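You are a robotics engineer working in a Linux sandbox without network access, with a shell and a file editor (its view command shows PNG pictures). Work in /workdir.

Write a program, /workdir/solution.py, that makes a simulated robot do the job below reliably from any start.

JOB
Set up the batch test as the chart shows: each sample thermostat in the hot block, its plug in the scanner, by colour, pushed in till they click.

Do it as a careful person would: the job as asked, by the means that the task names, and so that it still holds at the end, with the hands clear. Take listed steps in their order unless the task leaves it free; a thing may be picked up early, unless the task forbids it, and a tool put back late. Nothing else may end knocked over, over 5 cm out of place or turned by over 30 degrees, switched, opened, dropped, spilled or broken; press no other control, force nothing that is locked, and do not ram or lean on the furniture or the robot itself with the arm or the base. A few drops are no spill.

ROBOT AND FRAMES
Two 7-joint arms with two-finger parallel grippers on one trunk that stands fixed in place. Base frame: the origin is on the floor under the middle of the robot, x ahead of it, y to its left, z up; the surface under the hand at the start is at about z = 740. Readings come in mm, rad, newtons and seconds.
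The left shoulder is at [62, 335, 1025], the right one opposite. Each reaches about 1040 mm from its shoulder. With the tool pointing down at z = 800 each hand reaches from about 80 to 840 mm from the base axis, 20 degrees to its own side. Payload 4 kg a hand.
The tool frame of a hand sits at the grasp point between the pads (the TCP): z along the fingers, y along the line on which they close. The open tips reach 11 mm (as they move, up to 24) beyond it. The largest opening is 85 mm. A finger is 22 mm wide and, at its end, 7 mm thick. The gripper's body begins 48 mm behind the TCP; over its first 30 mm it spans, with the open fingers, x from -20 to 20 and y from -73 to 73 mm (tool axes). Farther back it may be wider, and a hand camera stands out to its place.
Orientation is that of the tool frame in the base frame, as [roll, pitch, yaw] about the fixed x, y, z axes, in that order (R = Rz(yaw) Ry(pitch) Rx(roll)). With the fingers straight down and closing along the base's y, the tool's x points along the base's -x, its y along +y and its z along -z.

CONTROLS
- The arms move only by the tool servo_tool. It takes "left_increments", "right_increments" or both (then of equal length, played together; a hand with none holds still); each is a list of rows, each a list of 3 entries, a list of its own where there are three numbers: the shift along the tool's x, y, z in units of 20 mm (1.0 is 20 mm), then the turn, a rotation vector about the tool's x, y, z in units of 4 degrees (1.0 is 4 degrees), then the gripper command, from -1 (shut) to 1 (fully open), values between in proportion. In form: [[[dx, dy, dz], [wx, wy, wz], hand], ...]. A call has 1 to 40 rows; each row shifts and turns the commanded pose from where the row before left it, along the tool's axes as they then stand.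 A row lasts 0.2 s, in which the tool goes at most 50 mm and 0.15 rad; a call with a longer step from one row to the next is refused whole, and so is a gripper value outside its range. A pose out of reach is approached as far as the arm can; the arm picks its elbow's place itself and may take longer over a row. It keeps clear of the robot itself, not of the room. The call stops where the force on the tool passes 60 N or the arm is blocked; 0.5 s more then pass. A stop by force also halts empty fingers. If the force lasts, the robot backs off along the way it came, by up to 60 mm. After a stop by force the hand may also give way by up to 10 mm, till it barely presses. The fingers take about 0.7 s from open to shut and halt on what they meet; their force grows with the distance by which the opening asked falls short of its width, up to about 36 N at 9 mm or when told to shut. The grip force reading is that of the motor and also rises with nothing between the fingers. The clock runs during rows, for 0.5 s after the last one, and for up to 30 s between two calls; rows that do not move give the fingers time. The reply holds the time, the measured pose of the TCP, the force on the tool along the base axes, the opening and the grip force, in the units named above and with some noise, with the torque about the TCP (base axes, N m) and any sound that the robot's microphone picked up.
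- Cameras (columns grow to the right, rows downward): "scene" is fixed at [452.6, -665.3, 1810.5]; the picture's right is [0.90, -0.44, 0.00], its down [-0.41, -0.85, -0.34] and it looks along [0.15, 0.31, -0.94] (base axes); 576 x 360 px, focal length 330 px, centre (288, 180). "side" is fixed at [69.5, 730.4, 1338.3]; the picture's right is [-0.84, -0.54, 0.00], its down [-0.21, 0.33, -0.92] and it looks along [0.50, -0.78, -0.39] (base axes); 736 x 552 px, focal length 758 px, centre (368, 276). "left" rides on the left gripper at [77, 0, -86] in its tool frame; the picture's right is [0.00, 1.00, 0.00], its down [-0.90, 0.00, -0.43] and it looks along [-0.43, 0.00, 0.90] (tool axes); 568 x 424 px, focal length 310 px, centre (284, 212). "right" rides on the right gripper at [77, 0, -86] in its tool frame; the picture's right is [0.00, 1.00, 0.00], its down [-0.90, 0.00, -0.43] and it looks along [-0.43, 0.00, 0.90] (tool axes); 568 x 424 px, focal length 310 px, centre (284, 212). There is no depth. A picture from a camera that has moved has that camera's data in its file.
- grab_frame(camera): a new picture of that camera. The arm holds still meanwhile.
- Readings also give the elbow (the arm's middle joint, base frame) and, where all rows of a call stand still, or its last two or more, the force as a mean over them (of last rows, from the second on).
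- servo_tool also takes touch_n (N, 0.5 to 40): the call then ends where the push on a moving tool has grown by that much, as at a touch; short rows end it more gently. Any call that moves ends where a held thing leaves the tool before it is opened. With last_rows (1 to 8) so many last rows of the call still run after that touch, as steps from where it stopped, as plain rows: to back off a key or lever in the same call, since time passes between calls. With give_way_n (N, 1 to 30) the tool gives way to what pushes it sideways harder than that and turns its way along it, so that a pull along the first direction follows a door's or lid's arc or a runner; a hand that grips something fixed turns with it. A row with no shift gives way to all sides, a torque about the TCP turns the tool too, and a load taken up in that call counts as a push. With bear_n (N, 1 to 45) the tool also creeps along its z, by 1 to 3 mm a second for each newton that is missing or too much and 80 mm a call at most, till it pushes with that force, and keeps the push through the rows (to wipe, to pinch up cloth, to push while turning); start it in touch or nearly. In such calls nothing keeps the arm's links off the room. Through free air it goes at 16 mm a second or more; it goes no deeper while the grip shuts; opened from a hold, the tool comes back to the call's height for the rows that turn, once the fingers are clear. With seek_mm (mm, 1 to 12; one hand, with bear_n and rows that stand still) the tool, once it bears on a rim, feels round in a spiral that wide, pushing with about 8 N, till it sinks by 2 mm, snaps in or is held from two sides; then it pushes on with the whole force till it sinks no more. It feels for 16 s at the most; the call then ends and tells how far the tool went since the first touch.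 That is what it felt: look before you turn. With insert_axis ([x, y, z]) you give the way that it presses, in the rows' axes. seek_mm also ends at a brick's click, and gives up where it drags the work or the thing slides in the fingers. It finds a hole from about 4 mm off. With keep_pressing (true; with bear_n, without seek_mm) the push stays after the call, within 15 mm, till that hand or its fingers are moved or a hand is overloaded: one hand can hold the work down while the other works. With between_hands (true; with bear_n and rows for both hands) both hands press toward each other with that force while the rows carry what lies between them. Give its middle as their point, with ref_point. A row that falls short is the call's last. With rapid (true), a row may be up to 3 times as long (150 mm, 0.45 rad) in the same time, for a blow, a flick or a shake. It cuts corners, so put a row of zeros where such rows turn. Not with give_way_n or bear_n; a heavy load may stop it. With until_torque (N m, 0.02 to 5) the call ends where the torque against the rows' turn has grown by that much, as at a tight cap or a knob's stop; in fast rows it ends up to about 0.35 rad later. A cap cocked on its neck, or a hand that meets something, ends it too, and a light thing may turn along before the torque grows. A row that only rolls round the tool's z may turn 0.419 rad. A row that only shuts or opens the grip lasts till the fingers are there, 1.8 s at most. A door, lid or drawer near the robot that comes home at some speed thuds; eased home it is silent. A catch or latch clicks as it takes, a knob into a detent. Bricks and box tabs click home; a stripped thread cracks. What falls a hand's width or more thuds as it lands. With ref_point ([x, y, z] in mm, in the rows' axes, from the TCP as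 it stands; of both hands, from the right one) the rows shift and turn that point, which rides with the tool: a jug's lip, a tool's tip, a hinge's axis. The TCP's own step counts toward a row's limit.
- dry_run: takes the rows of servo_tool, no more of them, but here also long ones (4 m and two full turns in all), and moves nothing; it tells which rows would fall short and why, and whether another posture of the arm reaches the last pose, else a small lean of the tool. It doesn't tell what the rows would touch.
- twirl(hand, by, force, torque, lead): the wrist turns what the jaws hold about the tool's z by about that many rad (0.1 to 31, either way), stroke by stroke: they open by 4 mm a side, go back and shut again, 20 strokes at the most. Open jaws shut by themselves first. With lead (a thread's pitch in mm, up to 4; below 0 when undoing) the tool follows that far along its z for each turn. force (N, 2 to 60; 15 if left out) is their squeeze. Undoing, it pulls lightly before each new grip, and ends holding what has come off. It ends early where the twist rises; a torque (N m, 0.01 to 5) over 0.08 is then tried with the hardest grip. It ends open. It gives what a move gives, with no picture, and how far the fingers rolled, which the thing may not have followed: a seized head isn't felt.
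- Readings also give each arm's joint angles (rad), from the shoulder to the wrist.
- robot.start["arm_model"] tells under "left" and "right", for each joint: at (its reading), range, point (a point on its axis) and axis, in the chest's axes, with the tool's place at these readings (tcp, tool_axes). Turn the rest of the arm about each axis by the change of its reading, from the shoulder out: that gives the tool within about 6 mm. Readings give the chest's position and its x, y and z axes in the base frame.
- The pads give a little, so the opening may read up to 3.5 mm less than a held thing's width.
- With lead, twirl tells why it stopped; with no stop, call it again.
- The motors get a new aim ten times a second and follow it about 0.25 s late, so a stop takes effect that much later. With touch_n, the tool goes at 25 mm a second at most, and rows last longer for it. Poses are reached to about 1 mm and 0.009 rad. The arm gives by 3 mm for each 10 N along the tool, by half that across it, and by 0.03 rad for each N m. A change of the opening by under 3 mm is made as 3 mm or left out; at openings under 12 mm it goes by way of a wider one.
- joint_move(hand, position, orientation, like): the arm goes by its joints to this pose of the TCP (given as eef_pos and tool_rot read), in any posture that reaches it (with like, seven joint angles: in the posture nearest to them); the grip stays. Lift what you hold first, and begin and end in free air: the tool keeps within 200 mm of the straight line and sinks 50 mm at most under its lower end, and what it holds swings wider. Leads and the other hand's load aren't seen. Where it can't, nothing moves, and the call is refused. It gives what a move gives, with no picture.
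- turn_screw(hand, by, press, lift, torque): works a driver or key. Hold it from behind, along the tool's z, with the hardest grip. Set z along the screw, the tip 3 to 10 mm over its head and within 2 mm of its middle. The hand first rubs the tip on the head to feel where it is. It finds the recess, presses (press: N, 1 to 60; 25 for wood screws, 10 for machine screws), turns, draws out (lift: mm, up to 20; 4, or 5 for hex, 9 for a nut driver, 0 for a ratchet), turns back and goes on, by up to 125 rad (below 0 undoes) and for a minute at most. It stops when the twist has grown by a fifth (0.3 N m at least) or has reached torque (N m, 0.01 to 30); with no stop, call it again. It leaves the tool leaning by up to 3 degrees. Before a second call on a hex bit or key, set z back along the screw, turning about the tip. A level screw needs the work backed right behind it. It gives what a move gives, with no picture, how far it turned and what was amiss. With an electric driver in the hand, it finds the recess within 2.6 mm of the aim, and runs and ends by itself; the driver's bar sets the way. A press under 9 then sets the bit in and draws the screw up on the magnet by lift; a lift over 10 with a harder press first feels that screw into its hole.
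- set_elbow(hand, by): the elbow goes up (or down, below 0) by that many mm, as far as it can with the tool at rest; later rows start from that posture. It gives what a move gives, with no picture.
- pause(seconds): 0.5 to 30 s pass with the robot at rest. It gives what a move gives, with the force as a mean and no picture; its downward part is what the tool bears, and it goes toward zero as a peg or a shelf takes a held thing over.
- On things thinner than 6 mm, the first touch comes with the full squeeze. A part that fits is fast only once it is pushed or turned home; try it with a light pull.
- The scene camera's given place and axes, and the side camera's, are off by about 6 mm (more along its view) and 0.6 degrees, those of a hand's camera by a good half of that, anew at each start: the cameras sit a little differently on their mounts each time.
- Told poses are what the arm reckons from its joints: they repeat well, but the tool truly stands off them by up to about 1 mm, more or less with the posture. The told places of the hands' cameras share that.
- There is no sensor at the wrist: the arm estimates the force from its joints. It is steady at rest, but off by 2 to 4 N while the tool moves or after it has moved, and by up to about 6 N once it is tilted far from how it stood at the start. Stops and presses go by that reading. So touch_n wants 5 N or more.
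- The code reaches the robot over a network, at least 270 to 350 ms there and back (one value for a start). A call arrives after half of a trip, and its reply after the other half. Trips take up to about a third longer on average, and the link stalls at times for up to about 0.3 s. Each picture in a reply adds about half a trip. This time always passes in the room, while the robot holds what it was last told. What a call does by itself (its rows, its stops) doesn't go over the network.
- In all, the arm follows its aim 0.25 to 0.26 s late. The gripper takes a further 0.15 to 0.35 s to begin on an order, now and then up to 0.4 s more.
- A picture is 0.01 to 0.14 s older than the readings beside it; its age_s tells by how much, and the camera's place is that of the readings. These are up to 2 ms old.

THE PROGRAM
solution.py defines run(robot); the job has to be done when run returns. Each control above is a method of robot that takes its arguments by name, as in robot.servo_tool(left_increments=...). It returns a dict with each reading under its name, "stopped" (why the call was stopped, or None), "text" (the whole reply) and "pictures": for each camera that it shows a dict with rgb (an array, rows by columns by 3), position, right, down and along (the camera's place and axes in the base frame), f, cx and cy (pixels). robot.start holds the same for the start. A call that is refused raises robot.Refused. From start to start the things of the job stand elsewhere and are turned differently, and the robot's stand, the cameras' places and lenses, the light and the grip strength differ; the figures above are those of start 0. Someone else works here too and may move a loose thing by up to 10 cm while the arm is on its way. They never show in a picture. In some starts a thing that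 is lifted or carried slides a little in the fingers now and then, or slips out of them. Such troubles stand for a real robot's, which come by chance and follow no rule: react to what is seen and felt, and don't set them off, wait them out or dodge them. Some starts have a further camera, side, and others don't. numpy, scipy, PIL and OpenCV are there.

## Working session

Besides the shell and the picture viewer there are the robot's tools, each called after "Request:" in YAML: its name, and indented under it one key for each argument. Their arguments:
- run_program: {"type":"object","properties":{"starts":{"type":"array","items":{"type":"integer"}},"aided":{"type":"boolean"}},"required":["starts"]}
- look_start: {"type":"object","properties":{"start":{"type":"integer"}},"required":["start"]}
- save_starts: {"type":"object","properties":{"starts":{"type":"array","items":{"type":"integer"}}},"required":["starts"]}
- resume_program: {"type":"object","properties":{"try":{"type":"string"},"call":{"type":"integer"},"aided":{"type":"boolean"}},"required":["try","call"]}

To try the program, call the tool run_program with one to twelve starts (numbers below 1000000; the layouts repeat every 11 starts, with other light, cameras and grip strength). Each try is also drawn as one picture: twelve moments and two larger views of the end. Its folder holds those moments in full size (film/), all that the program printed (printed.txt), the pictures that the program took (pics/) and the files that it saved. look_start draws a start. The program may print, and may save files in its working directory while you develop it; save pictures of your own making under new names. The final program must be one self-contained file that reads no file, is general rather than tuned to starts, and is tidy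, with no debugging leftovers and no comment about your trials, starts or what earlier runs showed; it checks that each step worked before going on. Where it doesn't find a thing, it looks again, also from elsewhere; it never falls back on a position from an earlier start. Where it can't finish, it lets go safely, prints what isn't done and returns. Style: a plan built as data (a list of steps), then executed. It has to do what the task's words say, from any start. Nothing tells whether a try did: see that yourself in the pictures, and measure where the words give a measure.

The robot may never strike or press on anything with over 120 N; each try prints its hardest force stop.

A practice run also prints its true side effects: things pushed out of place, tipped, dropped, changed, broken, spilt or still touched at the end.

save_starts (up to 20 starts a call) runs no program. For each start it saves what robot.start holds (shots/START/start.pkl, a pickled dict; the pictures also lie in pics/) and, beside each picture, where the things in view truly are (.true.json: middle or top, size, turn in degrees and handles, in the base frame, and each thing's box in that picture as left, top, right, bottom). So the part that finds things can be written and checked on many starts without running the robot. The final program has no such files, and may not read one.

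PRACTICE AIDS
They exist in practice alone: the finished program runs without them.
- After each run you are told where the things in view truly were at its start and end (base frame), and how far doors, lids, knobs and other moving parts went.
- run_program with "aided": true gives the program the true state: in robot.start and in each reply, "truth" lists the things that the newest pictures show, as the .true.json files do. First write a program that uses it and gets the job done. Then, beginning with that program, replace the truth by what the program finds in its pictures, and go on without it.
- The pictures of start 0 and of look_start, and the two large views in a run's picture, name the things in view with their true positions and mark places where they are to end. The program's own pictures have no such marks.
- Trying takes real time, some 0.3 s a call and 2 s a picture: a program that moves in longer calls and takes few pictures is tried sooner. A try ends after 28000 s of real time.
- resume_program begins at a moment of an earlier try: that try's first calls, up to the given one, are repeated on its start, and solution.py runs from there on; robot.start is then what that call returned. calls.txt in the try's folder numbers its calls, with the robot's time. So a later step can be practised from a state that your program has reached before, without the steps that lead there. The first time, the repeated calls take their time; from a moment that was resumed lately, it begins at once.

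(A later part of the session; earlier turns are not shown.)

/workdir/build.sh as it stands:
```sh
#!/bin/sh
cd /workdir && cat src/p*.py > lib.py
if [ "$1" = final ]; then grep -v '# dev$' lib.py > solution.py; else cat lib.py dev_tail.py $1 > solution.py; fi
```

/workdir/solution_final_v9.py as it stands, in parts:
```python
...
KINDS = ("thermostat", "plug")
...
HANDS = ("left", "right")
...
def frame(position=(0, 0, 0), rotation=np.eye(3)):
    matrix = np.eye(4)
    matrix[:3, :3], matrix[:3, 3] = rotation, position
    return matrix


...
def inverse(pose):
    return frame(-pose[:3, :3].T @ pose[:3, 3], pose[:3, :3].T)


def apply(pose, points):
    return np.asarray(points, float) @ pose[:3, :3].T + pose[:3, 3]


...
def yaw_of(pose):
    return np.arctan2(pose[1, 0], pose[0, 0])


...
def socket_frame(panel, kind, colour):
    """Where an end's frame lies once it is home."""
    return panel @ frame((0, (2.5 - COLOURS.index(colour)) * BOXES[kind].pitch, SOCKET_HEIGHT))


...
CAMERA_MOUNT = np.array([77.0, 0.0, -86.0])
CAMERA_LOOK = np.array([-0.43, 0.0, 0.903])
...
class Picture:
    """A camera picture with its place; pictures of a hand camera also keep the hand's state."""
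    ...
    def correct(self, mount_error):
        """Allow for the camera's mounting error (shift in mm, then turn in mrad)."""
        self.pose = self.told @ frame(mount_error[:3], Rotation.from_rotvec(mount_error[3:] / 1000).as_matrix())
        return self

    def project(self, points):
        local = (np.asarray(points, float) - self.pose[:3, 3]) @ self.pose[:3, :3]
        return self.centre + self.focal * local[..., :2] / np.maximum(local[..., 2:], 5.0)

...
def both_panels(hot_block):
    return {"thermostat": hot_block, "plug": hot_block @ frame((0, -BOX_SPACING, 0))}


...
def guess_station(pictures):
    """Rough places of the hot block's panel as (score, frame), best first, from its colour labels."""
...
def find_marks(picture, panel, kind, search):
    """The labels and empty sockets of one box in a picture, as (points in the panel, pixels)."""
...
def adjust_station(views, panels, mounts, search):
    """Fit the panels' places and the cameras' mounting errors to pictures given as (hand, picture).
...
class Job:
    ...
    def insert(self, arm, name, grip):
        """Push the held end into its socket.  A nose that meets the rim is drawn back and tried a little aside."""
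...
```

View /tmp/final_0.png

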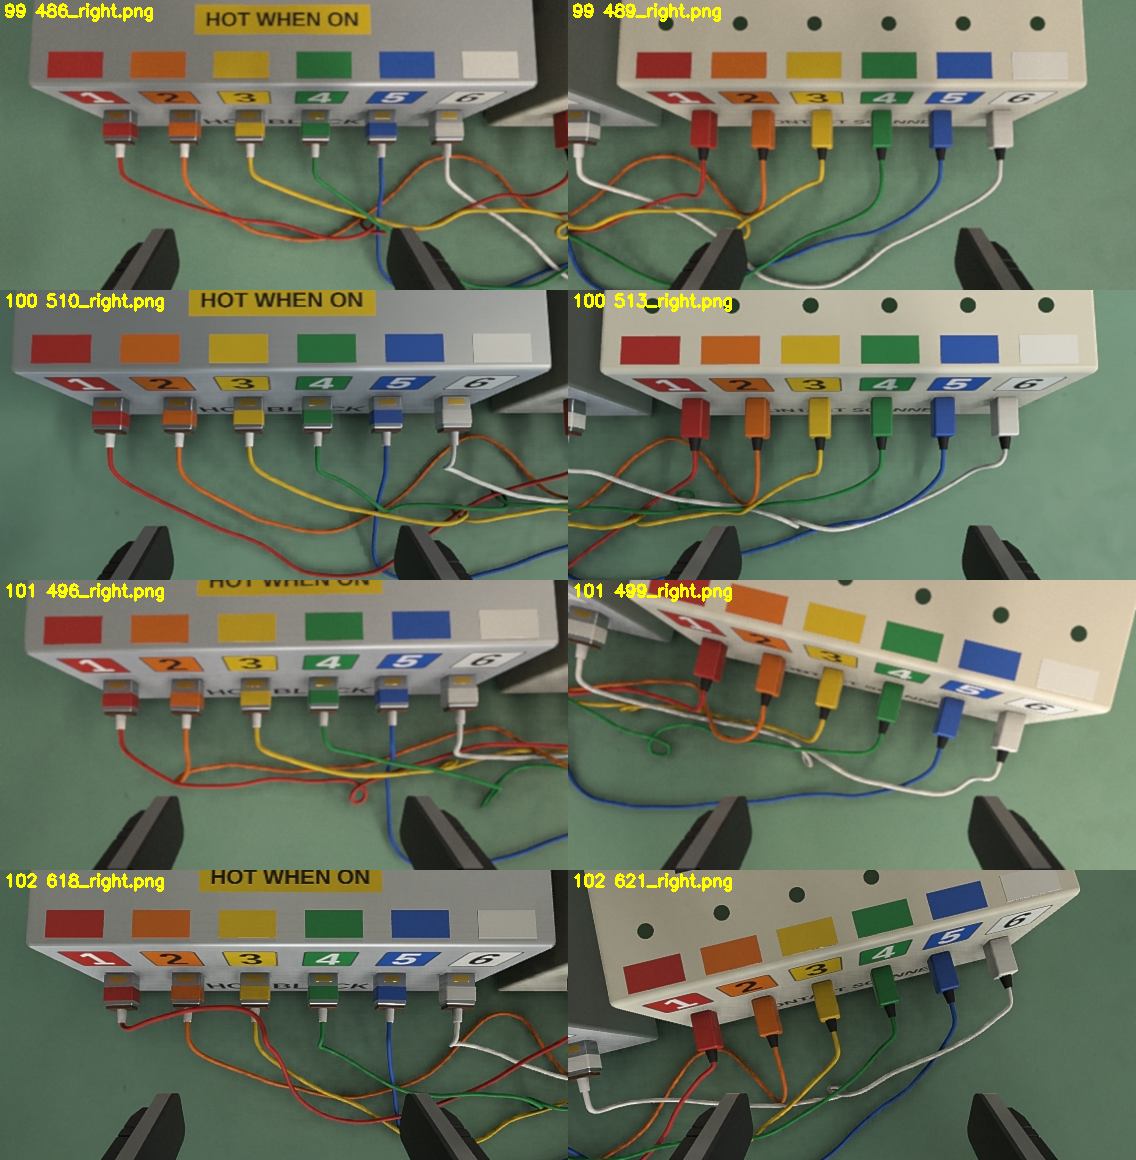

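View /tmp/final_1.png

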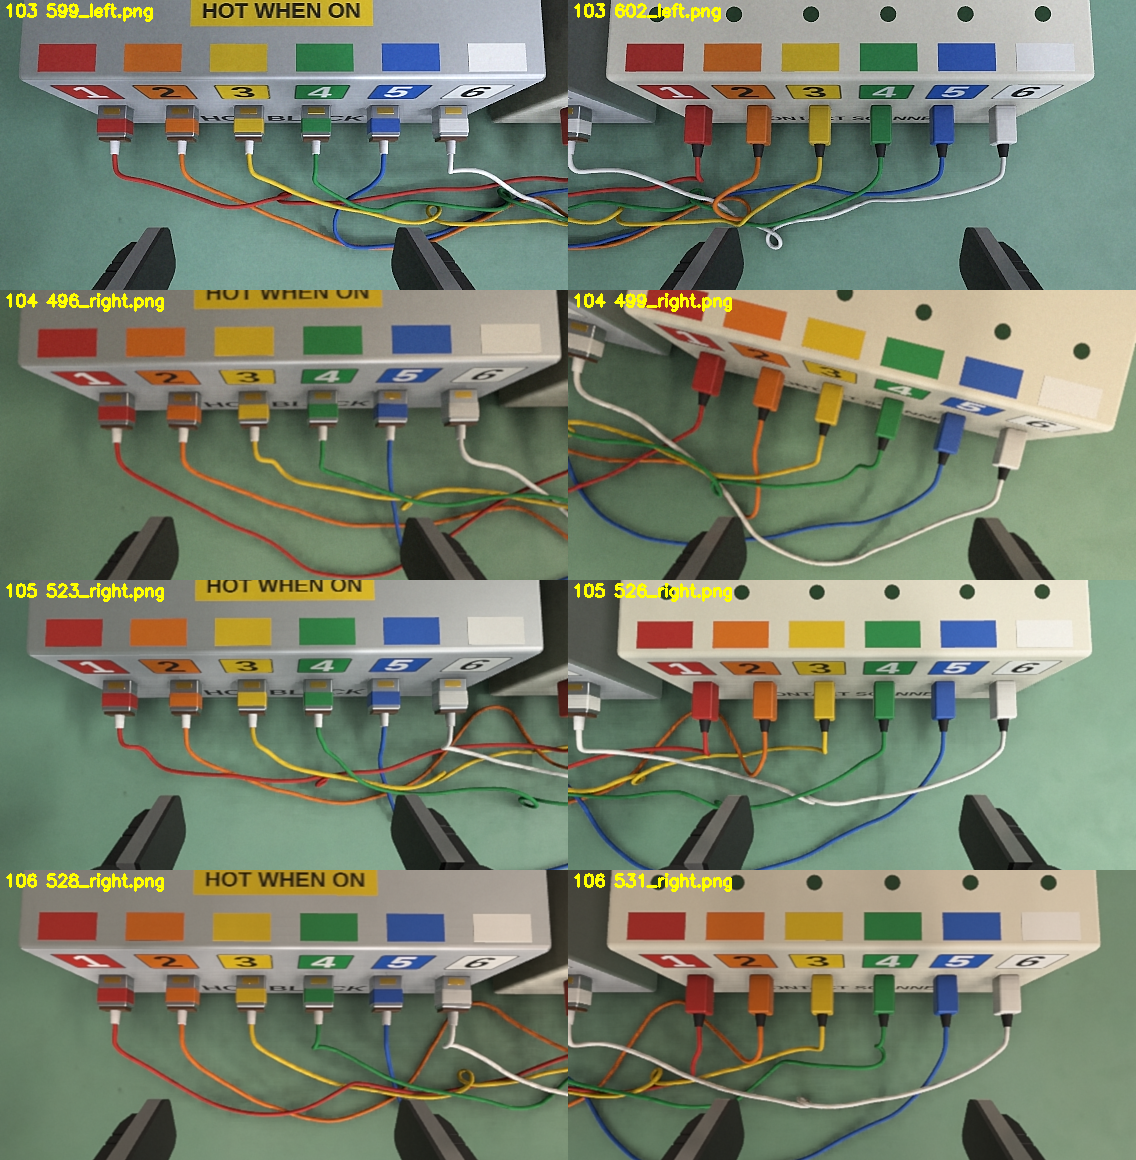

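View /tmp/final_2.png

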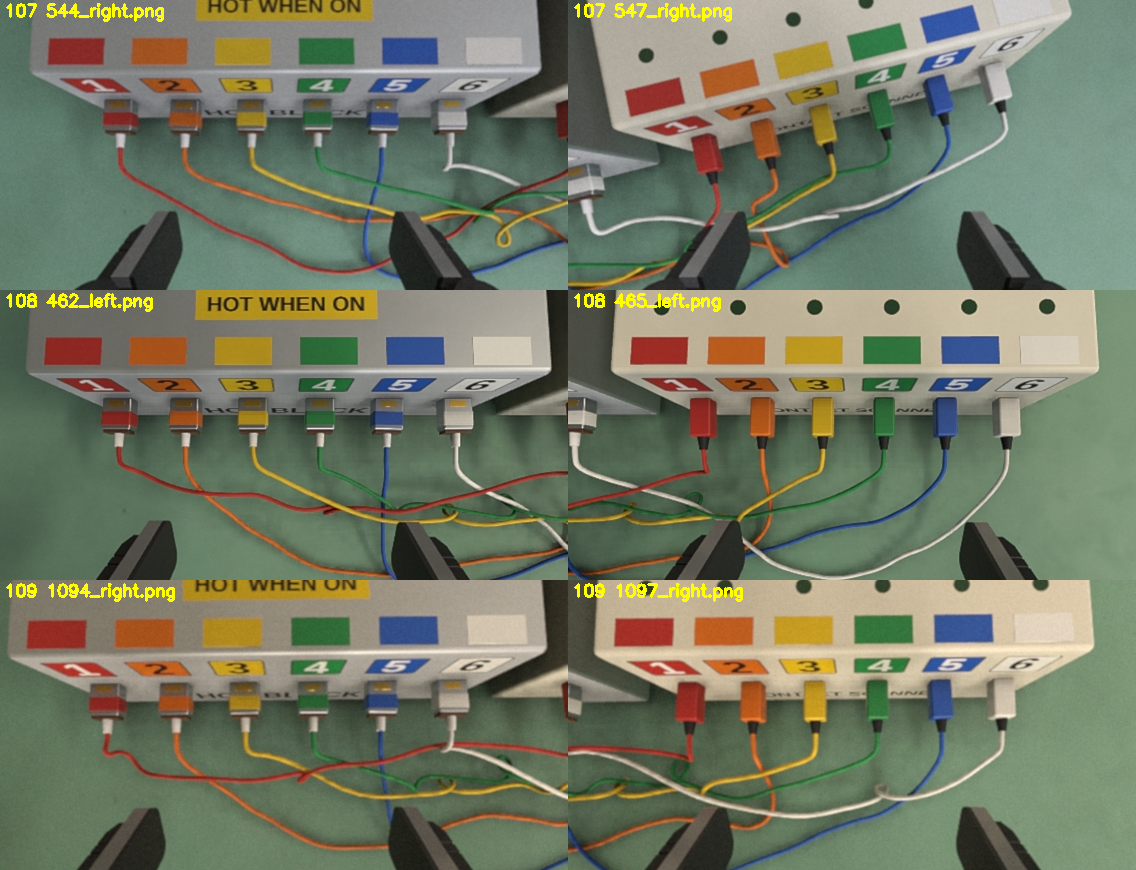

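```bash
cd /workdir && cat dev_tail.py | head -80; python - <<'E'
for s in (101,109):
    L=[l.split() for l in open(f'runs/042_start{s}/calls.txt')]
    out=[];i=0
    while i<len(L):
        j=i
        while j<len(L) and L[j][3]==L[i][3]: j+=1
        if (L[i][3]=='servo_tool' and j-i>=8) or L[i][3] in('set_elbow','joint_move'):
            out.append(f"{L[i][3][:5]} {L[i][0]}-{L[j-1][0]} ({j-i}) t={L[i][1]}")
        i=j
    print(s,'; '.join(out))
E
```

```text
# ============================================================================= development only
import pickle as _pickle, sys as _sys, traceback as _traceback
_plain_run = run


class _Logged:
    def __init__(self, robot):
        self._robot, self.start, self.Refused, self.n, self.pics, self.log = robot, robot.start, robot.Refused, 0, 0, []

    def __getattr__(self, name):
        def call(**k):
            reply = getattr(self._robot, name)(**k)
            self.n += 1
            names, f = [], _sys._getframe(1)
            while f and f.f_code.co_name != "run":
                names.append(f.f_code.co_name); f = f.f_back
            self.log.append((self.n, name, names[::-1], k, {a: b for a, b in reply.items() if a not in ("pictures", "text")}))
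            hand = k.get("hand") or k.get("camera") or ("left" if "left_increments" in k else "right")
            if name == "dry_run":
                if "every row" not in reply["text"]:
                    print("   .%d dry_run" % self.n, names[1], reply["text"][:260])
            elif name == "grab_frame":
                self.pics += 1
                pic = dict(reply["pictures"][k["camera"]]); pic["state"] = self.log[-1][4]; pic["names"] = names; pic["hand"] = hand
                job = _JOB[0]
                if job.bench is not None:
                    pic["job"] = dict(panels=job.bench.panels, mounts=job.mounts, plugged=set(job.bench.plugged), ends={a: tuple(b) for a, b in job.bench.ends.items()})
                pic["rgb"] = cv2.imencode(".png", np.asarray(pic["rgb"]))[1]
                _pickle.dump(pic, open("p%03d.pkl" % self.n, "wb"))
                print("   .%d picture" % self.n, hand, "/".join(names[::-1][:4]), reply.get("time"))
            elif reply.get("stopped") or reply.get("heard") or name == "joint_move" or "pick_up" in names[:3] and "set_opening" in names:
                print("   .%d" % self.n, name, hand, "/".join(names[::-1]), reply.get("time"), reply.get(hand + "_eef_pos"), reply.get(hand + "_opening"),
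                      reply.get(hand + "_joint angles") if name == "joint_move" else reply.get(hand + "_wrist_force"), str(reply.get("stopped"))[:150], reply.get("heard"))
            return reply
        return call


_JOB = []
_plain_init = Job.__init__


def _init(self, robot):
    _JOB[:] = [self]
    _plain_init(self, robot)


Job.__init__ = _init


def run(robot):
    np.set_printoptions(suppress=True, linewidth=200)
    logged = _Logged(robot)
    out, _sys.stdout = _sys.stdout, open("dev.txt", "w", buffering=1)
    try:
        _plain_run(logged)
    except Exception:
        print("CRASH", _traceback.format_exc())
    finally:
        _sys.stdout.close()
        _sys.stdout = out
        _pickle.dump(logged.log, open("log.pkl", "wb"))
        text = open("dev.txt").read()
        lines = [line[:110] for line in text.split("\n") if line and line[0] not in " ."]
        print("\n".join(lines[-8:]), text[text.find("CRASH"):][-500:] if "CRASH" in text else "")
101 joint 1-2 (2) t=6.3; servo 50-61 (12) t=99.2; servo 77-96 (20) t=146.0; servo 104-119 (16) t=184.7; joint 134-134 (1) t=247.9; servo 149-159 (11) t=281.8; servo 178-191 (14) t=327.3; servo 210-221 (12) t=380.9; servo 243-253 (11) t=442.1; servo 269-279 (11) t=504.9; servo 301-312 (12) t=578.2; servo 328-340 (13) t=637.8; servo 356-378 (23) t=706.5; servo 397-408 (12) t=781.9; servo 427-438 (12) t=847.0
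109 joint 1-2 (2) t=6.6; joint 63-63 (1) t=103.7; servo 84-94 (11) t=142.4; joint 103-103 (1) t=175.3; servo 115-126 (12) t=195.2; servo 148-159 (12) t=248.7; servo 181-191 (11) t=299.5; servo 207-219 (13) t=355.1; servo 237-248 (12) t=421.4; set_e 259-259 (1) t=451.1; servo 260-283 (24) t=452.1; servo 291-315 (25) t=498.6; servo 337-415 (79) t=596.5; servo 437-521 (85) t=736.5; servo 543-623 (81) t=886.7; servo 653-663 (11) t=1058.8; servo 685-696 (12) t=1124.7; servo 714-725 (12) t=1189.6; set_e 736-736 (1) t=1219.8; servo 737-760 (24) t=1220.8; servo 785-800 (16) t=1318.7; servo 817-847 (31) t=1361.1; servo 855-880 (26) t=1421.2; servo 900-942 (43) t=1491.0; servo 968-977 (10) t=1581.2; servo 986-994 (9) t=1615.8; servo 1010-1023 (14) t=1687.8
```

```bash
cd /workdir && ls runs/042_start109/pics | grep png | sort -n | tr '\n' ' '; echo; ls runs/042_start101/pics | grep png | sort -n | tr '\n' ' '; cat runs/042_start101/pics/496_right.json | head -c 900
```

```text
000_left.png 000_right.png 000_scene.png 000_side.png 005_scene.png 006_side.png 010_right.png 013_right.png 017_right.png 020_right.png 024_right.png 027_right.png 031_right.png 034_right.png 038_right.png 042_right.png 046_right.png 052_left.png 056_left.png 060_left.png 063_left.png 067_left.png 071_left.png 074_left.png 081_left.png 087_right.png 091_right.png 103_right.png 119_right.png 122_right.png 129_right.png 139_right.png 156_right.png 159_right.png 163_right.png 166_right.png 176_right.png 193_right.png 196_right.png 199_right.png 203_right.png 213_right.png 228_right.png 231_right.png 242_right.png 259_right.png 264_left.png 275_left.png 290_left.png 294_left.png 328_left.png 331_left.png 361_left.png 365_left.png 368_left.png 371_left.png 381_left.png 466_left.png 469_left.png 472_left.png 475_left.png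 485_left.png 576_left.png 579_left.png 582_left.png 585_left.png 594_left.png 681_left.png 684_left.png 687_left.png 692_right.png 695_right.png 698_right.png 708_right.png 722_right.png 725_right.png 728_right.png 731_right.png 741_right.png 756_right.png 761_left.png 771_left.png 786_left.png 789_left.png 822_left.png 825_left.png 828_left.png 831_left.png 834_left.png 843_left.png 863_left.png 866_left.png 869_left.png 872_left.png 875_left.png 911_left.png 914_left.png 945_left.png 948_left.png 951_left.png 961_left.png 1008_left.png 1011_left.png 1014_left.png 1017_left.png 1020_left.png 1023_left.png 1028_right.png 1043_right.png 1046_right.png 1061_right.png 1064_right.png 1073_right.png 1090_right.png 1094_right.png 1097_right.png 
000_left.png 000_right.png 000_scene.png 000_side.png 005_scene.png 006_side.png 009_right.png 014_right.png 017_right.png 021_right.png 024_right.png 028_right.png 032_right.png 035_right.png 039_right.png 043_right.png 046_right.png 050_right.png 063_right.png 082_right.png 085_right.png 097_right.png 124_right.png 127_right.png 150_right.png 153_right.png 157_right.png 160_right.png 167_right.png 170_right.png 181_right.png 196_right.png 199_right.png 202_right.png 212_right.png 231_right.png 234_right.png 237_right.png 247_right.png 263_right.png 266_right.png 270_right.png 273_right.png 283_right.png 297_right.png 301_right.png 311_right.png 325_right.png 328_right.png 332_right.png 335_right.png 345_right.png 360_right.png 363_right.png 373_right.png 390_right.png 393_right.png 403_right.png 430_right.png 433_right.png 437_right.png 446_right.png 462_right.png 465_right.png 468_right.png 478_right.png 493_right.png 496_right.png 499_right.png {"position": [548.4, -396.5, 976.8], "right": [-0.7144, -0.6997, -0.003], "down": [-0.6975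, 0.7123, -0.0786], "along": [0.0571, -0.0541, -0.9969], "f": 309.9, "cx": 284.0, "cy": 212.0, "age_s": 0.104}
```

```bash
cd /workdir && python - <<'E'
import cv2,numpy as np
fs=[('109','371_left'),('109','381_left'),('109','475_left'),('109','485_left'),('109','585_left'),('109','594_left'),('109','951_left'),('109','961_left'),('101','373_right')]
ims=[]
for s,f in fs:
    im=cv2.imread(f'runs/042_start{s}/pics/{f}.png'); im=cv2.resize(im[100:424,110:460],(455,421),interpolation=cv2.INTER_CUBIC)
    cv2.putText(im,f'{s} {f}',(4,16),0,0.55,(0,255,255),2); ims.append(im)
cv2.imwrite('/tmp/t.png',np.vstack([np.hstack(ims[i:i+3]) for i in (0,3,6)]))
E
```

```text
(no output)
```

View /tmp/t.png

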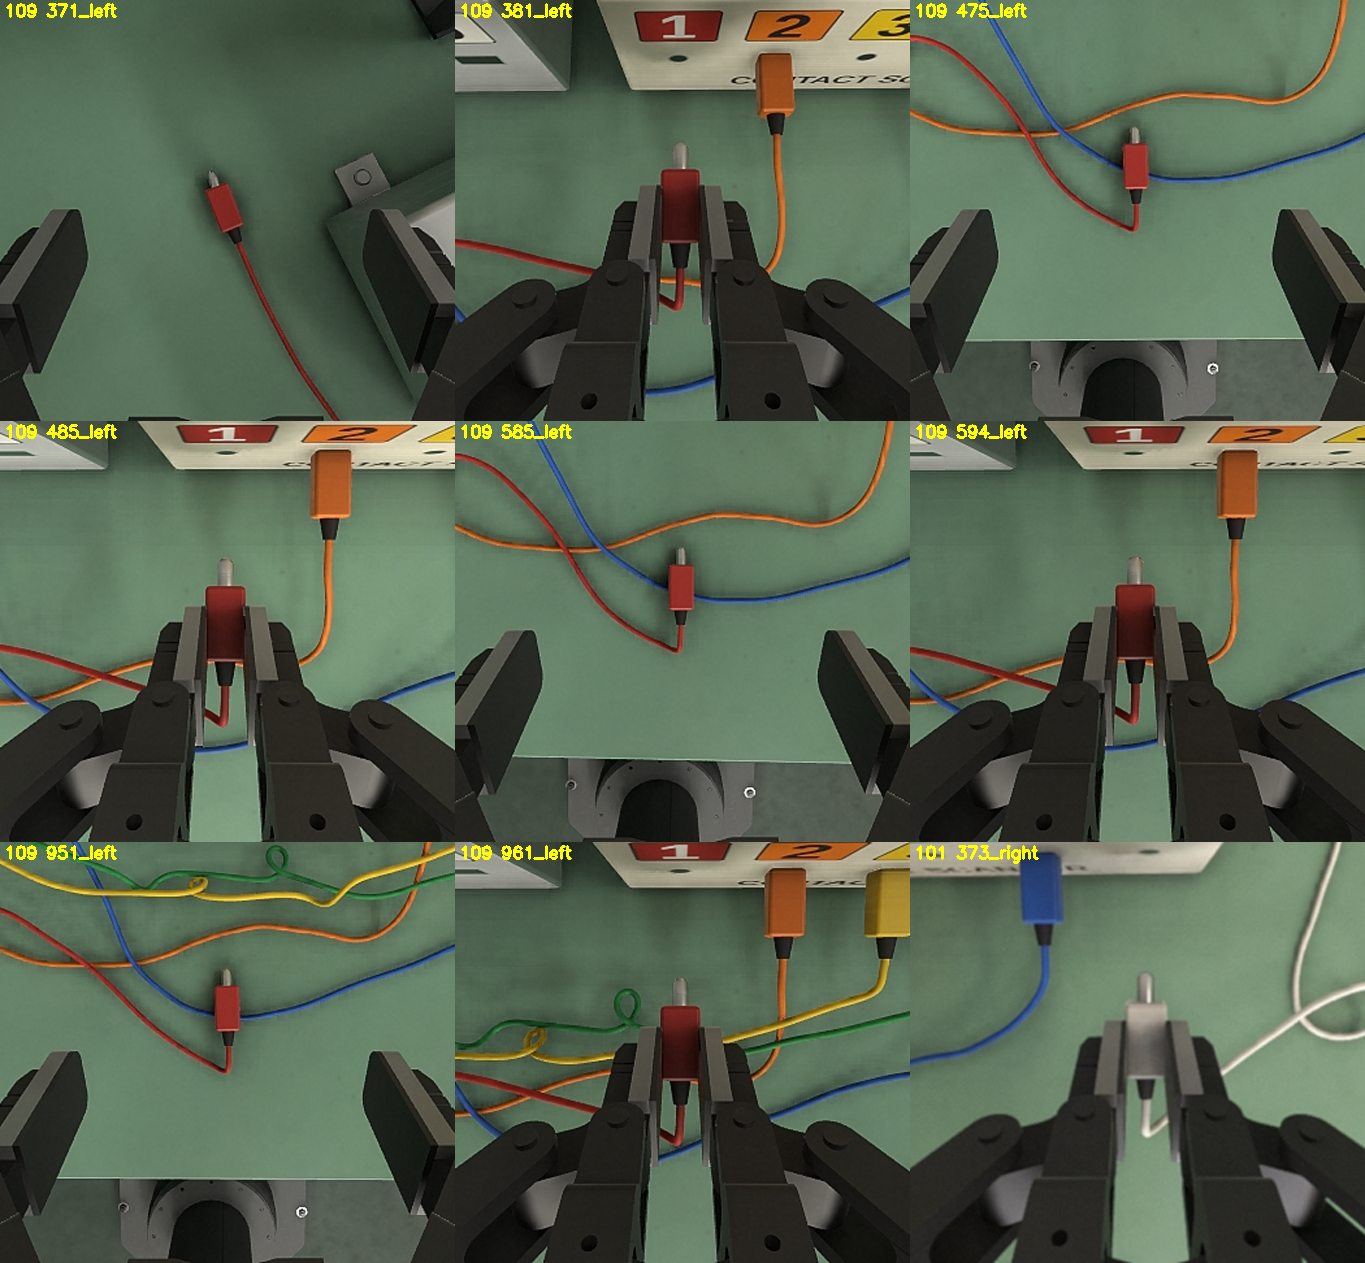

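```bash
cd /workdir && cat > /tmp/cal.py <<'E'
import sys,json,cv2,numpy as np
sys.path.insert(0,'/workdir')
from solution_final_v9 import *
np.set_printoptions(suppress=True,precision=2,linewidth=200)
def load(run,name,opening=85.0):
    d=json.load(open(f'/workdir/runs/{run}/pics/{name}.json')); d['rgb']=cv2.imread(f'/workdir/runs/{run}/pics/{name}.png')[...,::-1]
    p=Picture(d)
    if name.split('_')[1] in HANDS:
        look=CAMERA_LOOK/np.linalg.norm(CAMERA_LOOK); right=np.array([0,1.,0]); down=np.cross(look,right)
        tool=p.told@inverse(frame(CAMERA_MOUNT,np.column_stack([right,down,look])))
        p.tool,p.opening=tool,opening
    return p
if __name__=='__main__':
    run='042_start109'
    pics=[load(run,n) for n in ('000_left','000_right','000_scene','000_side','005_scene','006_side')]
    hb=guess_station(pics)[0][1]
    panels,mounts=both_panels(hb),{h:np.zeros(6) for h in HANDS}
    views=[('right',load(run,f'{n:03d}_right')) for n in (10,13,17,20,24,27,31)]
    for s in (16,6,3): panels,mounts,marks,mis=adjust_station(views,panels,mounts,s)
    print(marks,mis,mounts); print([ (k,socket_frame(panels[k],k,'red')[:3,3],np.degrees(yaw_of(panels[k]))) for k in KINDS])
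    views+=[('left',load(run,f'{n:03d}_left')) for n in (52,56,60,63,67)]
    for s in (16,6,3):
        panels,mounts,marks,mis=adjust_station(views,panels,mounts,s)
        print(s,marks,mis,mounts)
    print([ (k,socket_frame(panels[k],k,'red')[:3,3],np.degrees(yaw_of(panels[k]))) for k in KINDS])
    for h,p in views+[('left',load(run,f'{n:03d}_left')) for n in (294,331,466,576,681,789,1011)]+[('right',load(run,f'{n}_right')) for n in (1094,1097)]:
        p.correct(mounts[h])
        for k in KINDS:
            pts,pix=find_marks(p,panels[k],k,8)
            if len(pts): 
                e=pix-p.project(apply(panels[k],pts)); print(h,p.tool[:3,3],k,len(pts),np.median(e,0),np.abs(e).max(0))
E
python /tmp/cal.py
```

```text
{'thermostat': 31, 'plug': 46} 0.31656556540818315 {'left': array([-0., -0.,  0., -0.,  0., -0.]), 'right': array([ 2.19,  1.15,  4.27,  6.19, -0.62,  7.54])}
[('thermostat', array([726.16, 209.12, 783.79]), np.float64(-0.46301317223817495)), ('plug', array([725.95, -80.86, 783.79]), np.float64(-0.4506781282158608))]
16 {'thermostat': 63, 'plug': 46} 0.4770568188582729 {'left': array([-0.11, -0.18, -0.26, -3.14, -1.18,  1.27]), 'right': array([ 2.48,  1.81,  3.81,  7.95, -1.51,  4.94])}
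6 {'thermostat': 64, 'plug': 46} 0.49627412076949895 {'left': array([-0.08, -0.17, -0.21, -3.07, -0.98,  1.37]), 'right': array([ 2.52,  1.84,  3.79,  8.06, -1.64,  4.68])}
3 {'thermostat': 64, 'plug': 46} 0.49629550355305696 {'left': array([-0.08, -0.17, -0.2 , -3.07, -0.97,  1.37]), 'right': array([ 2.52,  1.84,  3.79,  8.07, -1.65,  4.69])}
[('thermostat', array([725.02, 208.97, 784.19]), np.float64(-0.31131955468248307)), ('plug', array([725.23, -80.92, 784.19]), np.float64(-0.2637743348782487))]
right [ 687.09 -233.89  902.05] plug 5 [ 0.05 -0.31] [0.6  1.22]
right [ 634.9  -210.06  865.04] plug 16 [0.45 0.22] [0.98 0.79]
right [ 635.61 -144.45  865.09] plug 16 [0.04 0.87] [0.55 1.15]
right [ 687.   -120.88  901.87] plug 4 [-1.24 -0.27] [1.29 0.55]
right [ 680.4  -177.52  917.49] plug 5 [-1.08 -0.96] [1.97 0.99]
right [636.44  70.44 864.65] thermostat 16 [ 0.22 -0.21] [0.74 1.03]
right [637.   136.02 864.66] thermostat 15 [-0.32 -0.1 ] [1.3  0.79]
right [637.   136.02 864.66] plug 1 [0.05 1.07] [0.05 1.07]
left [685.34  47.31 898.88] thermostat 1 [-2.2  0.5] [2.2 0.5]
left [633.31  71.31 862.55] thermostat 16 [-1.4   0.44] [2.08 0.69]
left [633.12 138.6  863.43] thermostat 17 [ 1.21 -0.08] [1.78 1.26]
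left [633.12 138.6  863.43] plug 1 [2.3  1.07] [2.3  1.07]
left [685.47 161.72 900.03] thermostat 1 [ 1.36 -1.19] [1.36 1.19]
left [679.29 104.45 915.7 ] thermostat 1 [-0.7   1.33] [0.7  1.33]
left [644.32 -80.76 863.19] thermostat 1 [-0.92 -0.39] [0.92 0.39]
left [644.32 -80.76 863.19] plug 4 [-0.69  3.29] [1.44 3.48]
left [643.59 -81.9  863.64] thermostat 1 [-0.56 -0.09] [0.56 0.09]
left [643.59 -81.9  863.64] plug 4 [-0.36  3.54] [1.18 3.57]
left [643.74 -80.54 863.12] thermostat 1 [-0.81 -0.39] [0.81 0.39]
left [643.74 -80.54 863.12] plug 4 [-0.43  3.4 ] [1.17 3.45]
left [648.05  98.95 863.38] thermostat 2 [-1.36  2.52] [1.41 2.73]
left [642.28 167.21 863.47] thermostat 3 [-0.25  2.47] [0.61 2.71]
right [643.76 105.04 863.44] thermostat 3 [-3.34 -0.49] [3.42 2.08]
right [ 643.66 -175.61  863.42] plug 5 [-2.46 -2.12] [3.46 2.67]
```

```bash
cd /workdir && ./build.sh && python -c "import solution" && cat lg.py | head -40
```

```text
"""lg.py RUN from to : calls with readings in panel coordinates"""
from view import *
run=sys.argv[1]; L=log(run); a,b=int(sys.argv[2]),int(sys.argv[3])
n=max(k for k in numbers(run) if k<=max(b,numbers(run)[12])); B=bench_of(load(run,n))
for e in L[a-1:b]:
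    n,name,names,k,r=e
    if name in('dry_run','grab_frame'): print(n,name,'/'.join(names[-3:])); continue
    h=k.get('hand') or ('left' if 'left_increments' in k else 'right')
    P=frame(r[h+'_eef_pos'],Rotation.from_euler('xyz',r[h+'_tool_rot']).as_matrix()); o=r[h+'_opening']
    tip=apply(P,corners((-11,11),(-o/2,o/2),(tip_reach(o),)))
    print(n,h[0],'/'.join(names[-3:]),np.round(B.point(P),1),'z %.1f low %.1f'%(P[2,3],tip[:,2].min()-740),'hd %.0f tilt %.0f'%(np.degrees(B.heading(P)),np.degrees(np.arccos(-P[2,2]))),'op',o,np.round(B.panels['plug'][:3,:3].T@r[h+'_wrist_force'],1),str(r['stopped'])[:60] if r['stopped'] else '',r.get('heard') or '')
```

Request:
run_program:
  starts: [109,101]

```text
start 109: the program ran to its end; ended at 1236 s after 698 calls; force stops 0; side effects: none; picture: runs/043_start109/film.png
truly, at the start (base frame, mm): red test lead middle [757.0, 309.0, 742.0]; red sample thermostat middle [875.0, 324.0, 745.0], turned -93.0 degrees; red test plug middle [870.0, 280.0, 745.0], turned -94.0 degrees; orange test lead middle [618.0, -9.0, 742.0]; orange sample thermostat middle [611.0, 217.0, 745.0], turned 2.0 degrees; orange test plug middle [626.0, -235.0, 745.0], turned -178.0 degrees; yellow test lead middle [605.0, 427.0, 742.0]; yellow sample thermostat middle [720.0, 425.0, 745.0], turned -102.0 degrees; yellow test plug middle [709.0, 383.0, 745.0], turned -102.0 degrees; green test lead middle [570.0, -379.0, 742.0]; green sample thermostat middle [679.0, -425.0, 745.0], turned -124.0 degrees; green test plug middle [653.0, -461.0, 745.0], turned -124.0 degrees; blue test lead middle [593.0, -85.0, 742.0]; blue sample thermostat middle [577.0, 141.0, 745.0], turned 4.0 degrees; blue test plug middle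 [609.0, -310.0, 745.0], turned -176.0 degrees; white test lead middle [666.0, -309.0, 742.0]
truly, at the end (base frame, mm): red test lead middle [672.0, 74.0, 768.0]; red sample thermostat middle [720.0, 210.0, 785.0], turned -90.0 degrees; red test plug middle [718.0, -80.0, 785.0], turned -90.0 degrees; orange test lead middle [643.0, 14.0, 752.0]; orange sample thermostat middle [720.0, 168.0, 785.0], turned -90.0 degrees; orange test plug middle [718.0, -118.0, 785.0], turned -90.0 degrees; yellow test lead middle [663.0, -18.0, 763.0]; yellow sample thermostat middle [720.0, 126.0, 785.0], turned -90.0 degrees; yellow test plug middle [717.0, -156.0, 785.0], turned -90.0 degrees; green test lead middle [665.0, -53.0, 762.0]; green sample thermostat middle [720.0, 84.0, 785.0], turned -91.0 degrees; green test plug middle [718.0, -194.0, 785.0], turned -90.0 degrees; blue test lead middle [629.0, -86.0, 753.0]; blue sample thermostat middle [720.0, 42.0, 785.0], turned -90.0 degrees; blue test plug middle [717.0, -232.0, 785.0], turned -89.0 degrees; white test lead middle [666.0, -139.0, 769.0]
plug_in white thermostat: no hand can get at it
plug_in white thermostat: no hand can get at it
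INSPECT red thermostat -2.0
INSPECT orange thermostat -1.5
INSPECT yellow thermostat -1.5
INSPECT green thermostat -1.75
INSPECT blue thermostat -1.75
All twelve ends are plugged in.

start 101: the program ran to its end; ended at 846 s after 432 calls; force stops 0; side effects: none; picture: runs/043_start101/film.png
truly, at the start (base frame, mm): red test lead middle [589.0, -193.0, 742.0]; red sample thermostat middle [686.0, -262.0, 745.0], turned -136.0 degrees; red test plug middle [652.0, -291.0, 745.0], turned -136.0 degrees; orange test lead middle [402.0, -517.0, 742.0]; orange sample thermostat middle [582.0, -381.0, 745.0], turned -53.0 degrees; orange test plug middle [221.0, -653.0, 745.0], turned 127.0 degrees; yellow test lead middle [700.0, -199.0, 742.0]; yellow sample thermostat middle [762.0, -285.0, 745.0], turned -139.0 degrees; yellow test plug middle [727.0, -312.0, 745.0], turned -139.0 degrees; green test lead middle [47.0, -772.0, 742.0]; green sample thermostat middle [166.0, -774.0, 745.0], turned -101.0 degrees; green test plug middle [155.0, -816.0, 745.0], turned -102.0 degrees; blue test lead middle [387.0, -401.0, 742.0]; blue sample thermostat middle [520.0, -218.0, 745.0], turned -36.0 degrees; blue test plug middle [254.0, -583.0, 745.0], turned 144.0 degrees; white test lead middle [247.0, -796.0, 742.0]
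truly, at the end (base frame, mm): red test lead middle [519.0, -429.0, 766.0]; red sample thermostat middle [658.0, -361.0, 785.0], turned -135.0 degrees; red test plug middle [451.0, -564.0, 785.0], turned -135.0 degrees; orange test lead middle [489.0, -469.0, 754.0]; orange sample thermostat middle [628.0, -390.0, 785.0], turned -136.0 degrees; orange test plug middle [424.0, -591.0, 785.0], turned -135.0 degrees; yellow test lead middle [466.0, -490.0, 765.0]; yellow sample thermostat middle [598.0, -420.0, 785.0], turned -135.0 degrees; yellow test plug middle [397.0, -618.0, 785.0], turned -135.0 degrees; green test lead middle [436.0, -509.0, 769.0]; green sample thermostat middle [569.0, -449.0, 785.0], turned -135.0 degrees; green test plug middle [370.0, -645.0, 785.0], turned -135.0 degrees; blue test lead middle [396.0, -504.0, 753.0]; blue sample thermostat middle [539.0, -479.0, 785.0], turned -135.0 degrees; blue test plug middle [343.0, -671.0, 785.0], turned -136.0 degrees; white test lead middle [381.0, -571.0, 763.0]
INSPECT orange thermostat -1.5
All twelve ends are plugged in.
```

```bash
cd /workdir && grep -v "^   \.[0-9]* picture" runs/043_start109/dev.txt | cut -c1-230 | grep -v -E "pick_up|dry_run" | head -90
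```

```text
 order Step(action='find_boxes', arguments=(), failures=0) []
   .1 joint_move left find_boxes/stand_clear/park/swing_to 6.6 [329.9, 600.0, 1060.5] 85.1 [-0.806, 0.178, -0.017, 1.614, 0.0, 1.347, 0.391] None None
   .2 joint_move right find_boxes/stand_clear/park/swing_to 13.6 [329.9, -600.3, 1060.2] 85.1 [-0.745, 0.178, 0.051, 1.614, -0.007, 1.347, 0.401] None None
 calibration right {'thermostat': 32, 'plug': 46} 0.31 [ 2.2  1.1  4.1  5.9 -1.   6.3] [array([725.29, 104.15, 738.88,  -0.39]), array([ 725.18, -175.81,  738.88,   -0.37])]
 order Step(action='survey', arguments=(), failures=0) []
 calibration left {'thermostat': 64, 'plug': 46} 0.49 [-0.3 -0.2 -0.3 -3.  -0.3  0.8] [array([724.43, 104.03, 739.27,  -0.25]), array([ 724.76, -175.84,  739.27,   -0.21])]
 order Step(action='connect', arguments=('orange',), failures=0) [('r', 1.72), ('o', -7.68), ('y', 1.49), ('g', 1.87), ('b', -5.66), ('w', -0.25)]
   .63 joint_move left connect/examine/look_at/picture_of/picture_from/travel/fly/swing_over/swing_to 104.2 [557.2, -160.4, 989.7] 85.1 [0.888, 0.841, -0.017, 0.81, 0.297, 1.278, -0.951] None None
 pins {('orange', 'thermostat'): set(), ('orange', 'plug'): set()} 0
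 order Step(action='plug_in', arguments=(('orange', 'plug'),), failures=0) []
  ('orange', 'plug') plan right take_home (-96-346j) heading -88 tilt 20 opening 27 cost 1.5 route 0.00 [-68.-223.j -48.-223.j] z 61
  in hand 0.0 0.0 13.1 [-1.4  0.5  0.8]
   push [-7.9 -0.1  0.6] [-4.  -1.9 -0.1] 13.1 False [-0.1  0.2  0.2]
   push [-6.3  0.4  0.4] [-7.7 -3.5  0.7] 13.1 False [-0.3  0.1 -0.4]
   push [-5.3 -0.   0.9] [-11.   -2.5   0.5] 13.1 False [-0.   0.4  0.2]
   push [-4.4 -0.1  0.6] [-16.6  -2.7   1.2] 13.1 False [0.2 0.3 0.2]
   .89 servo_tool right plug_in/perform/take_home/insert/press/move 148.8 [702.2, -118.9, 810.6] 13.1 [-17.2, -3.7, 3.5] None snap
   push [-0.7 -0.1  0.4] [-17.2  -3.8   3.5] 13.1 True [ 0.  -0.1  0.2]
   push [ 0.1 -0.   0.4] [-21.7  -3.3   2.2] 13.1 True [-0.2  0.3 -0.2]
 marks 5 [282.55811571 210.52572427]
 depths plug {'orange': np.float64(-0.5)}
 order Step(action='connect', arguments=('orange',), failures=0) []
 pins {('orange', 'thermostat'): set()} 0
 order Step(action='plug_in', arguments=(('orange', 'thermostat'),), failures=0) []
  ('orange', 'thermostat') plan right take_home (-113+114j) heading 90 tilt 25 opening 32 cost 1.0 route 0.00 [-70.+63.j -50.+63.j] z 61
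   .102 joint_move right plug_in/line_up/confirm/picture_from/travel/fly/swing_over/swing_to 174.4 [594.6, 195.5, 989.5] 84.7 [0.641, 0.984, 0.021, 0.546, -0.372, 1.358, 0.969] None None
  in hand 0.0 0.0 18.1 [-2.5 -0.2  0.2]
   push [-9.3  0.2 -0.2] [-4.9 -0.7  0.8] 18.1 False [ 0.2  0.2 -0.1]
   push [-6.7  0.5 -0.2] [-5.7  0.4  1.2] 18.1 False [-0.2 -0.  -0.1]
   push [-5.4  0.5  0.1] [-8.5 -1.8  2.8] 18.1 False [-0.2  0.2 -0.1]
   push [-4.9  0.2  0.2] [-12.1  -3.6   3.6] 18.1 False [-0.1  0.6  0.1]
   push [-2.7  0.3 -0.3] [-13.4  -3.    0.5] 18.1 False [-0.1 -0.1  0.1]
   .121 servo_tool right plug_in/perform/take_home/insert/press/move 202.9 [701.6, 167.4, 806.6] 18.1 [-14.5, -2.7, 1.7] None snap
   push [ 0.2  0.3 -0.5] [-14.5  -2.8   1.7] 18.1 True [-0.1 -0.   0.3]
   push [ 0.3  0.3 -0.7] [-19.4  -3.9   3. ] 18.1 True [ 0.1  0.2 -0.1]
 marks 3 [281.21288761 209.23413699]
 depths thermostat {'orange': np.float64(-1.0)}
 order Step(action='connect', arguments=('blue',), failures=0) [('r', 1.07), ('y', 1.39), ('g', 1.15), ('b', -7.28), ('w', 1.45)]
 pins {('blue', 'thermostat'): set(), ('blue', 'plug'): set()} 0
 order Step(action='plug_in', arguments=(('blue', 'thermostat'),), failures=0) []
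  ('blue', 'thermostat') plan right take_home (-150+39j) heading 94 tilt 20 opening 32 cost 0.0 route 0.00 [-70.-63.j -50.-63.j] z 61
  in hand 0.0 0.0 18.1 [-0.8  0.1 -1.4]
   push [-9.2  0.1  0.4] [-4.5 -1.1 -0.2] 18.1 False [-0. -0.  0.]
   push [-8.1  0.1  0.4] [-6.5  0.6  0.2] 18.1 False [0.1 0.2 0. ]
   push [-5.6  0.1  0.5] [-8.1  0.8 -1.1] 18.1 False [0.  0.2 0. ]
   push [-4.5  0.3  0.2] [-12.7  -0.3   0.9] 18.1 False [-0.1  0.2 -0. ]
   push [-3.3  0.3  0.5] [-15.3  -0.7   1.8] 18.1 False [-0.1  0.3 -0.1]
   .151 servo_tool right plug_in/perform/take_home/insert/press/move 252.2 [702.5, 41.4, 806.9] 18.1 [-14.1, -1.6, 0.6] None snap
   push [0.1 0.3 0. ] [-14.1  -1.7   0.6] 18.1 True [-0.1 -0.2 -0.1]
   push [0.7 0.5 0.1] [-19.5  -4.7   2.5] 18.1 True [-0.2  0.1 -0. ]
 marks 3 [280.67459248 208.59885834]
 depths thermostat {'blue': np.float64(-0.75)}
 order Step(action='connect', arguments=('blue',), failures=0) []
 pins {('blue', 'plug'): set()} 0
 order Step(action='plug_in', arguments=(('blue', 'plug'),), failures=0) []
  ('blue', 'plug') plan right take_home (-111-424j) heading -86 tilt 20 opening 27 cost 0.0 route 0.00 [-68.-337.j -48.-337.j] z 61
  in hand -1.0 -2.0 13.1 [-2.1 -0.8 -1.6]
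   push [-7.5 -1.1 -1.1] [-4.  -1.7 -1.1] 13.1 False [-0.   0.3 -0.2]
   push [-6.3 -1.3 -1.2] [-8.1 -2.8  0.5] 13.1 False [-0.   0.1  0. ]
   push [-5.3 -1.2 -1.3] [-11.9  -2.7   1.9] 12.7 False [-0.   0.3  0.2]
   push [-4.4 -1.1 -0.9] [-14.9  -1.6   3.4] 12.7 False [-0.   0.6  0.2]
   .183 servo_tool right plug_in/perform/take_home/insert/press/move 301.6 [702.5, -234.1, 805.5] 12.7 [-16.1, -2.2, 2.8] None snap
   push [-0.9 -1.  -1.4] [-16.1  -2.3   2.8] 12.7 True [ 0.1 -0.2 -0. ]
   push [-0.5 -0.7 -0.9] [-18.3  -3.1   4.6] 12.7 True [-0.2  0.2 -0.3]
 marks 4 [281.4466754  209.48496732]
 depths plug {'blue': np.float64(-0.75)}
 order Step(action='connect', arguments=('white',), failures=0) [('r', 1.08), ('y', 1.39), ('g', 1.16), ('w', -2.87)]
 pins {('white', 'thermostat'): set(), ('white', 'plug'): set()} 0
 order Step(action='plug_in', arguments=(('white', 'plug'),), failures=0) []
  ('white', 'plug') plan right take_home (26-486j) heading -29 tilt 15 opening 27 cost 1.0 route 0.00 [  2.-491.j -70.-506.j -68.-375.j] z 129
  in hand 0.0 0.0 12.7 [-1.5 -2.2 -0.9]
   push [-7.6 -0.2 -0.2] [-4.6 -1.3 -0.2] 12.7 False [ 0.1  0.  -0.1]
   push [-6.5 -0.2 -0.1] [-9.3  0.3  2.5] 12.7 False [ 0.1  0.3 -0.1]
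   push [-5.3 -0.3 -0.1] [-12.    0.6   3.7] 12.7 False [ 0.1  0.6 -0.1]
   push [-4.9 -0.1  0. ] [-17.9   0.    4.4] 12.7 False [-0.1  0.5  0.1]
   push [-3.9 -0.2 -0.3] [-23.9   0.2   3.2] 12.7 False [-0.2 -0.   0.2]
   push [-2.1 -0.1 -2.3] [-17.9  -1.1   4.2] 12.7 False [ 0.  -4.5 -0.2]
   .211 servo_tool right plug_in/perform/take_home/insert/press/move 360.0 [706.0, -270.8, 807.8] 12.7 [-20.9, -0.6, 2.0] None snap
   push [-0.1 -0.   1.6] [-20.9  -0.7   2. ] 12.7 True [ 0.2  4.3 -0.2]
   push [ 0.  -0.   1.8] [-26.2  -0.7   4.1] 12.7 True [-0.   4.9  0.1]
 marks 3 [281.30139153 209.33459178]
 depths plug {'white': np.float64(-0.25)}
 order Step(action='connect', arguments=('white',), failures=0) []
 pins {('white', 'thermostat'): set()} 0
 order Step(action='plug_in', arguments=(('white', 'thermostat'),), failures=0) []
plug_in white thermostat: no hand can get at it
 order Step(action='plug_in', arguments=(('white', 'thermostat'),), failures=1) []
plug_in white thermostat: no hand can get at it
 order Step(action='plug_in', arguments=(('white', 'thermostat'),), failures=2) []
plug_in white thermostat: no hand can get at it
```

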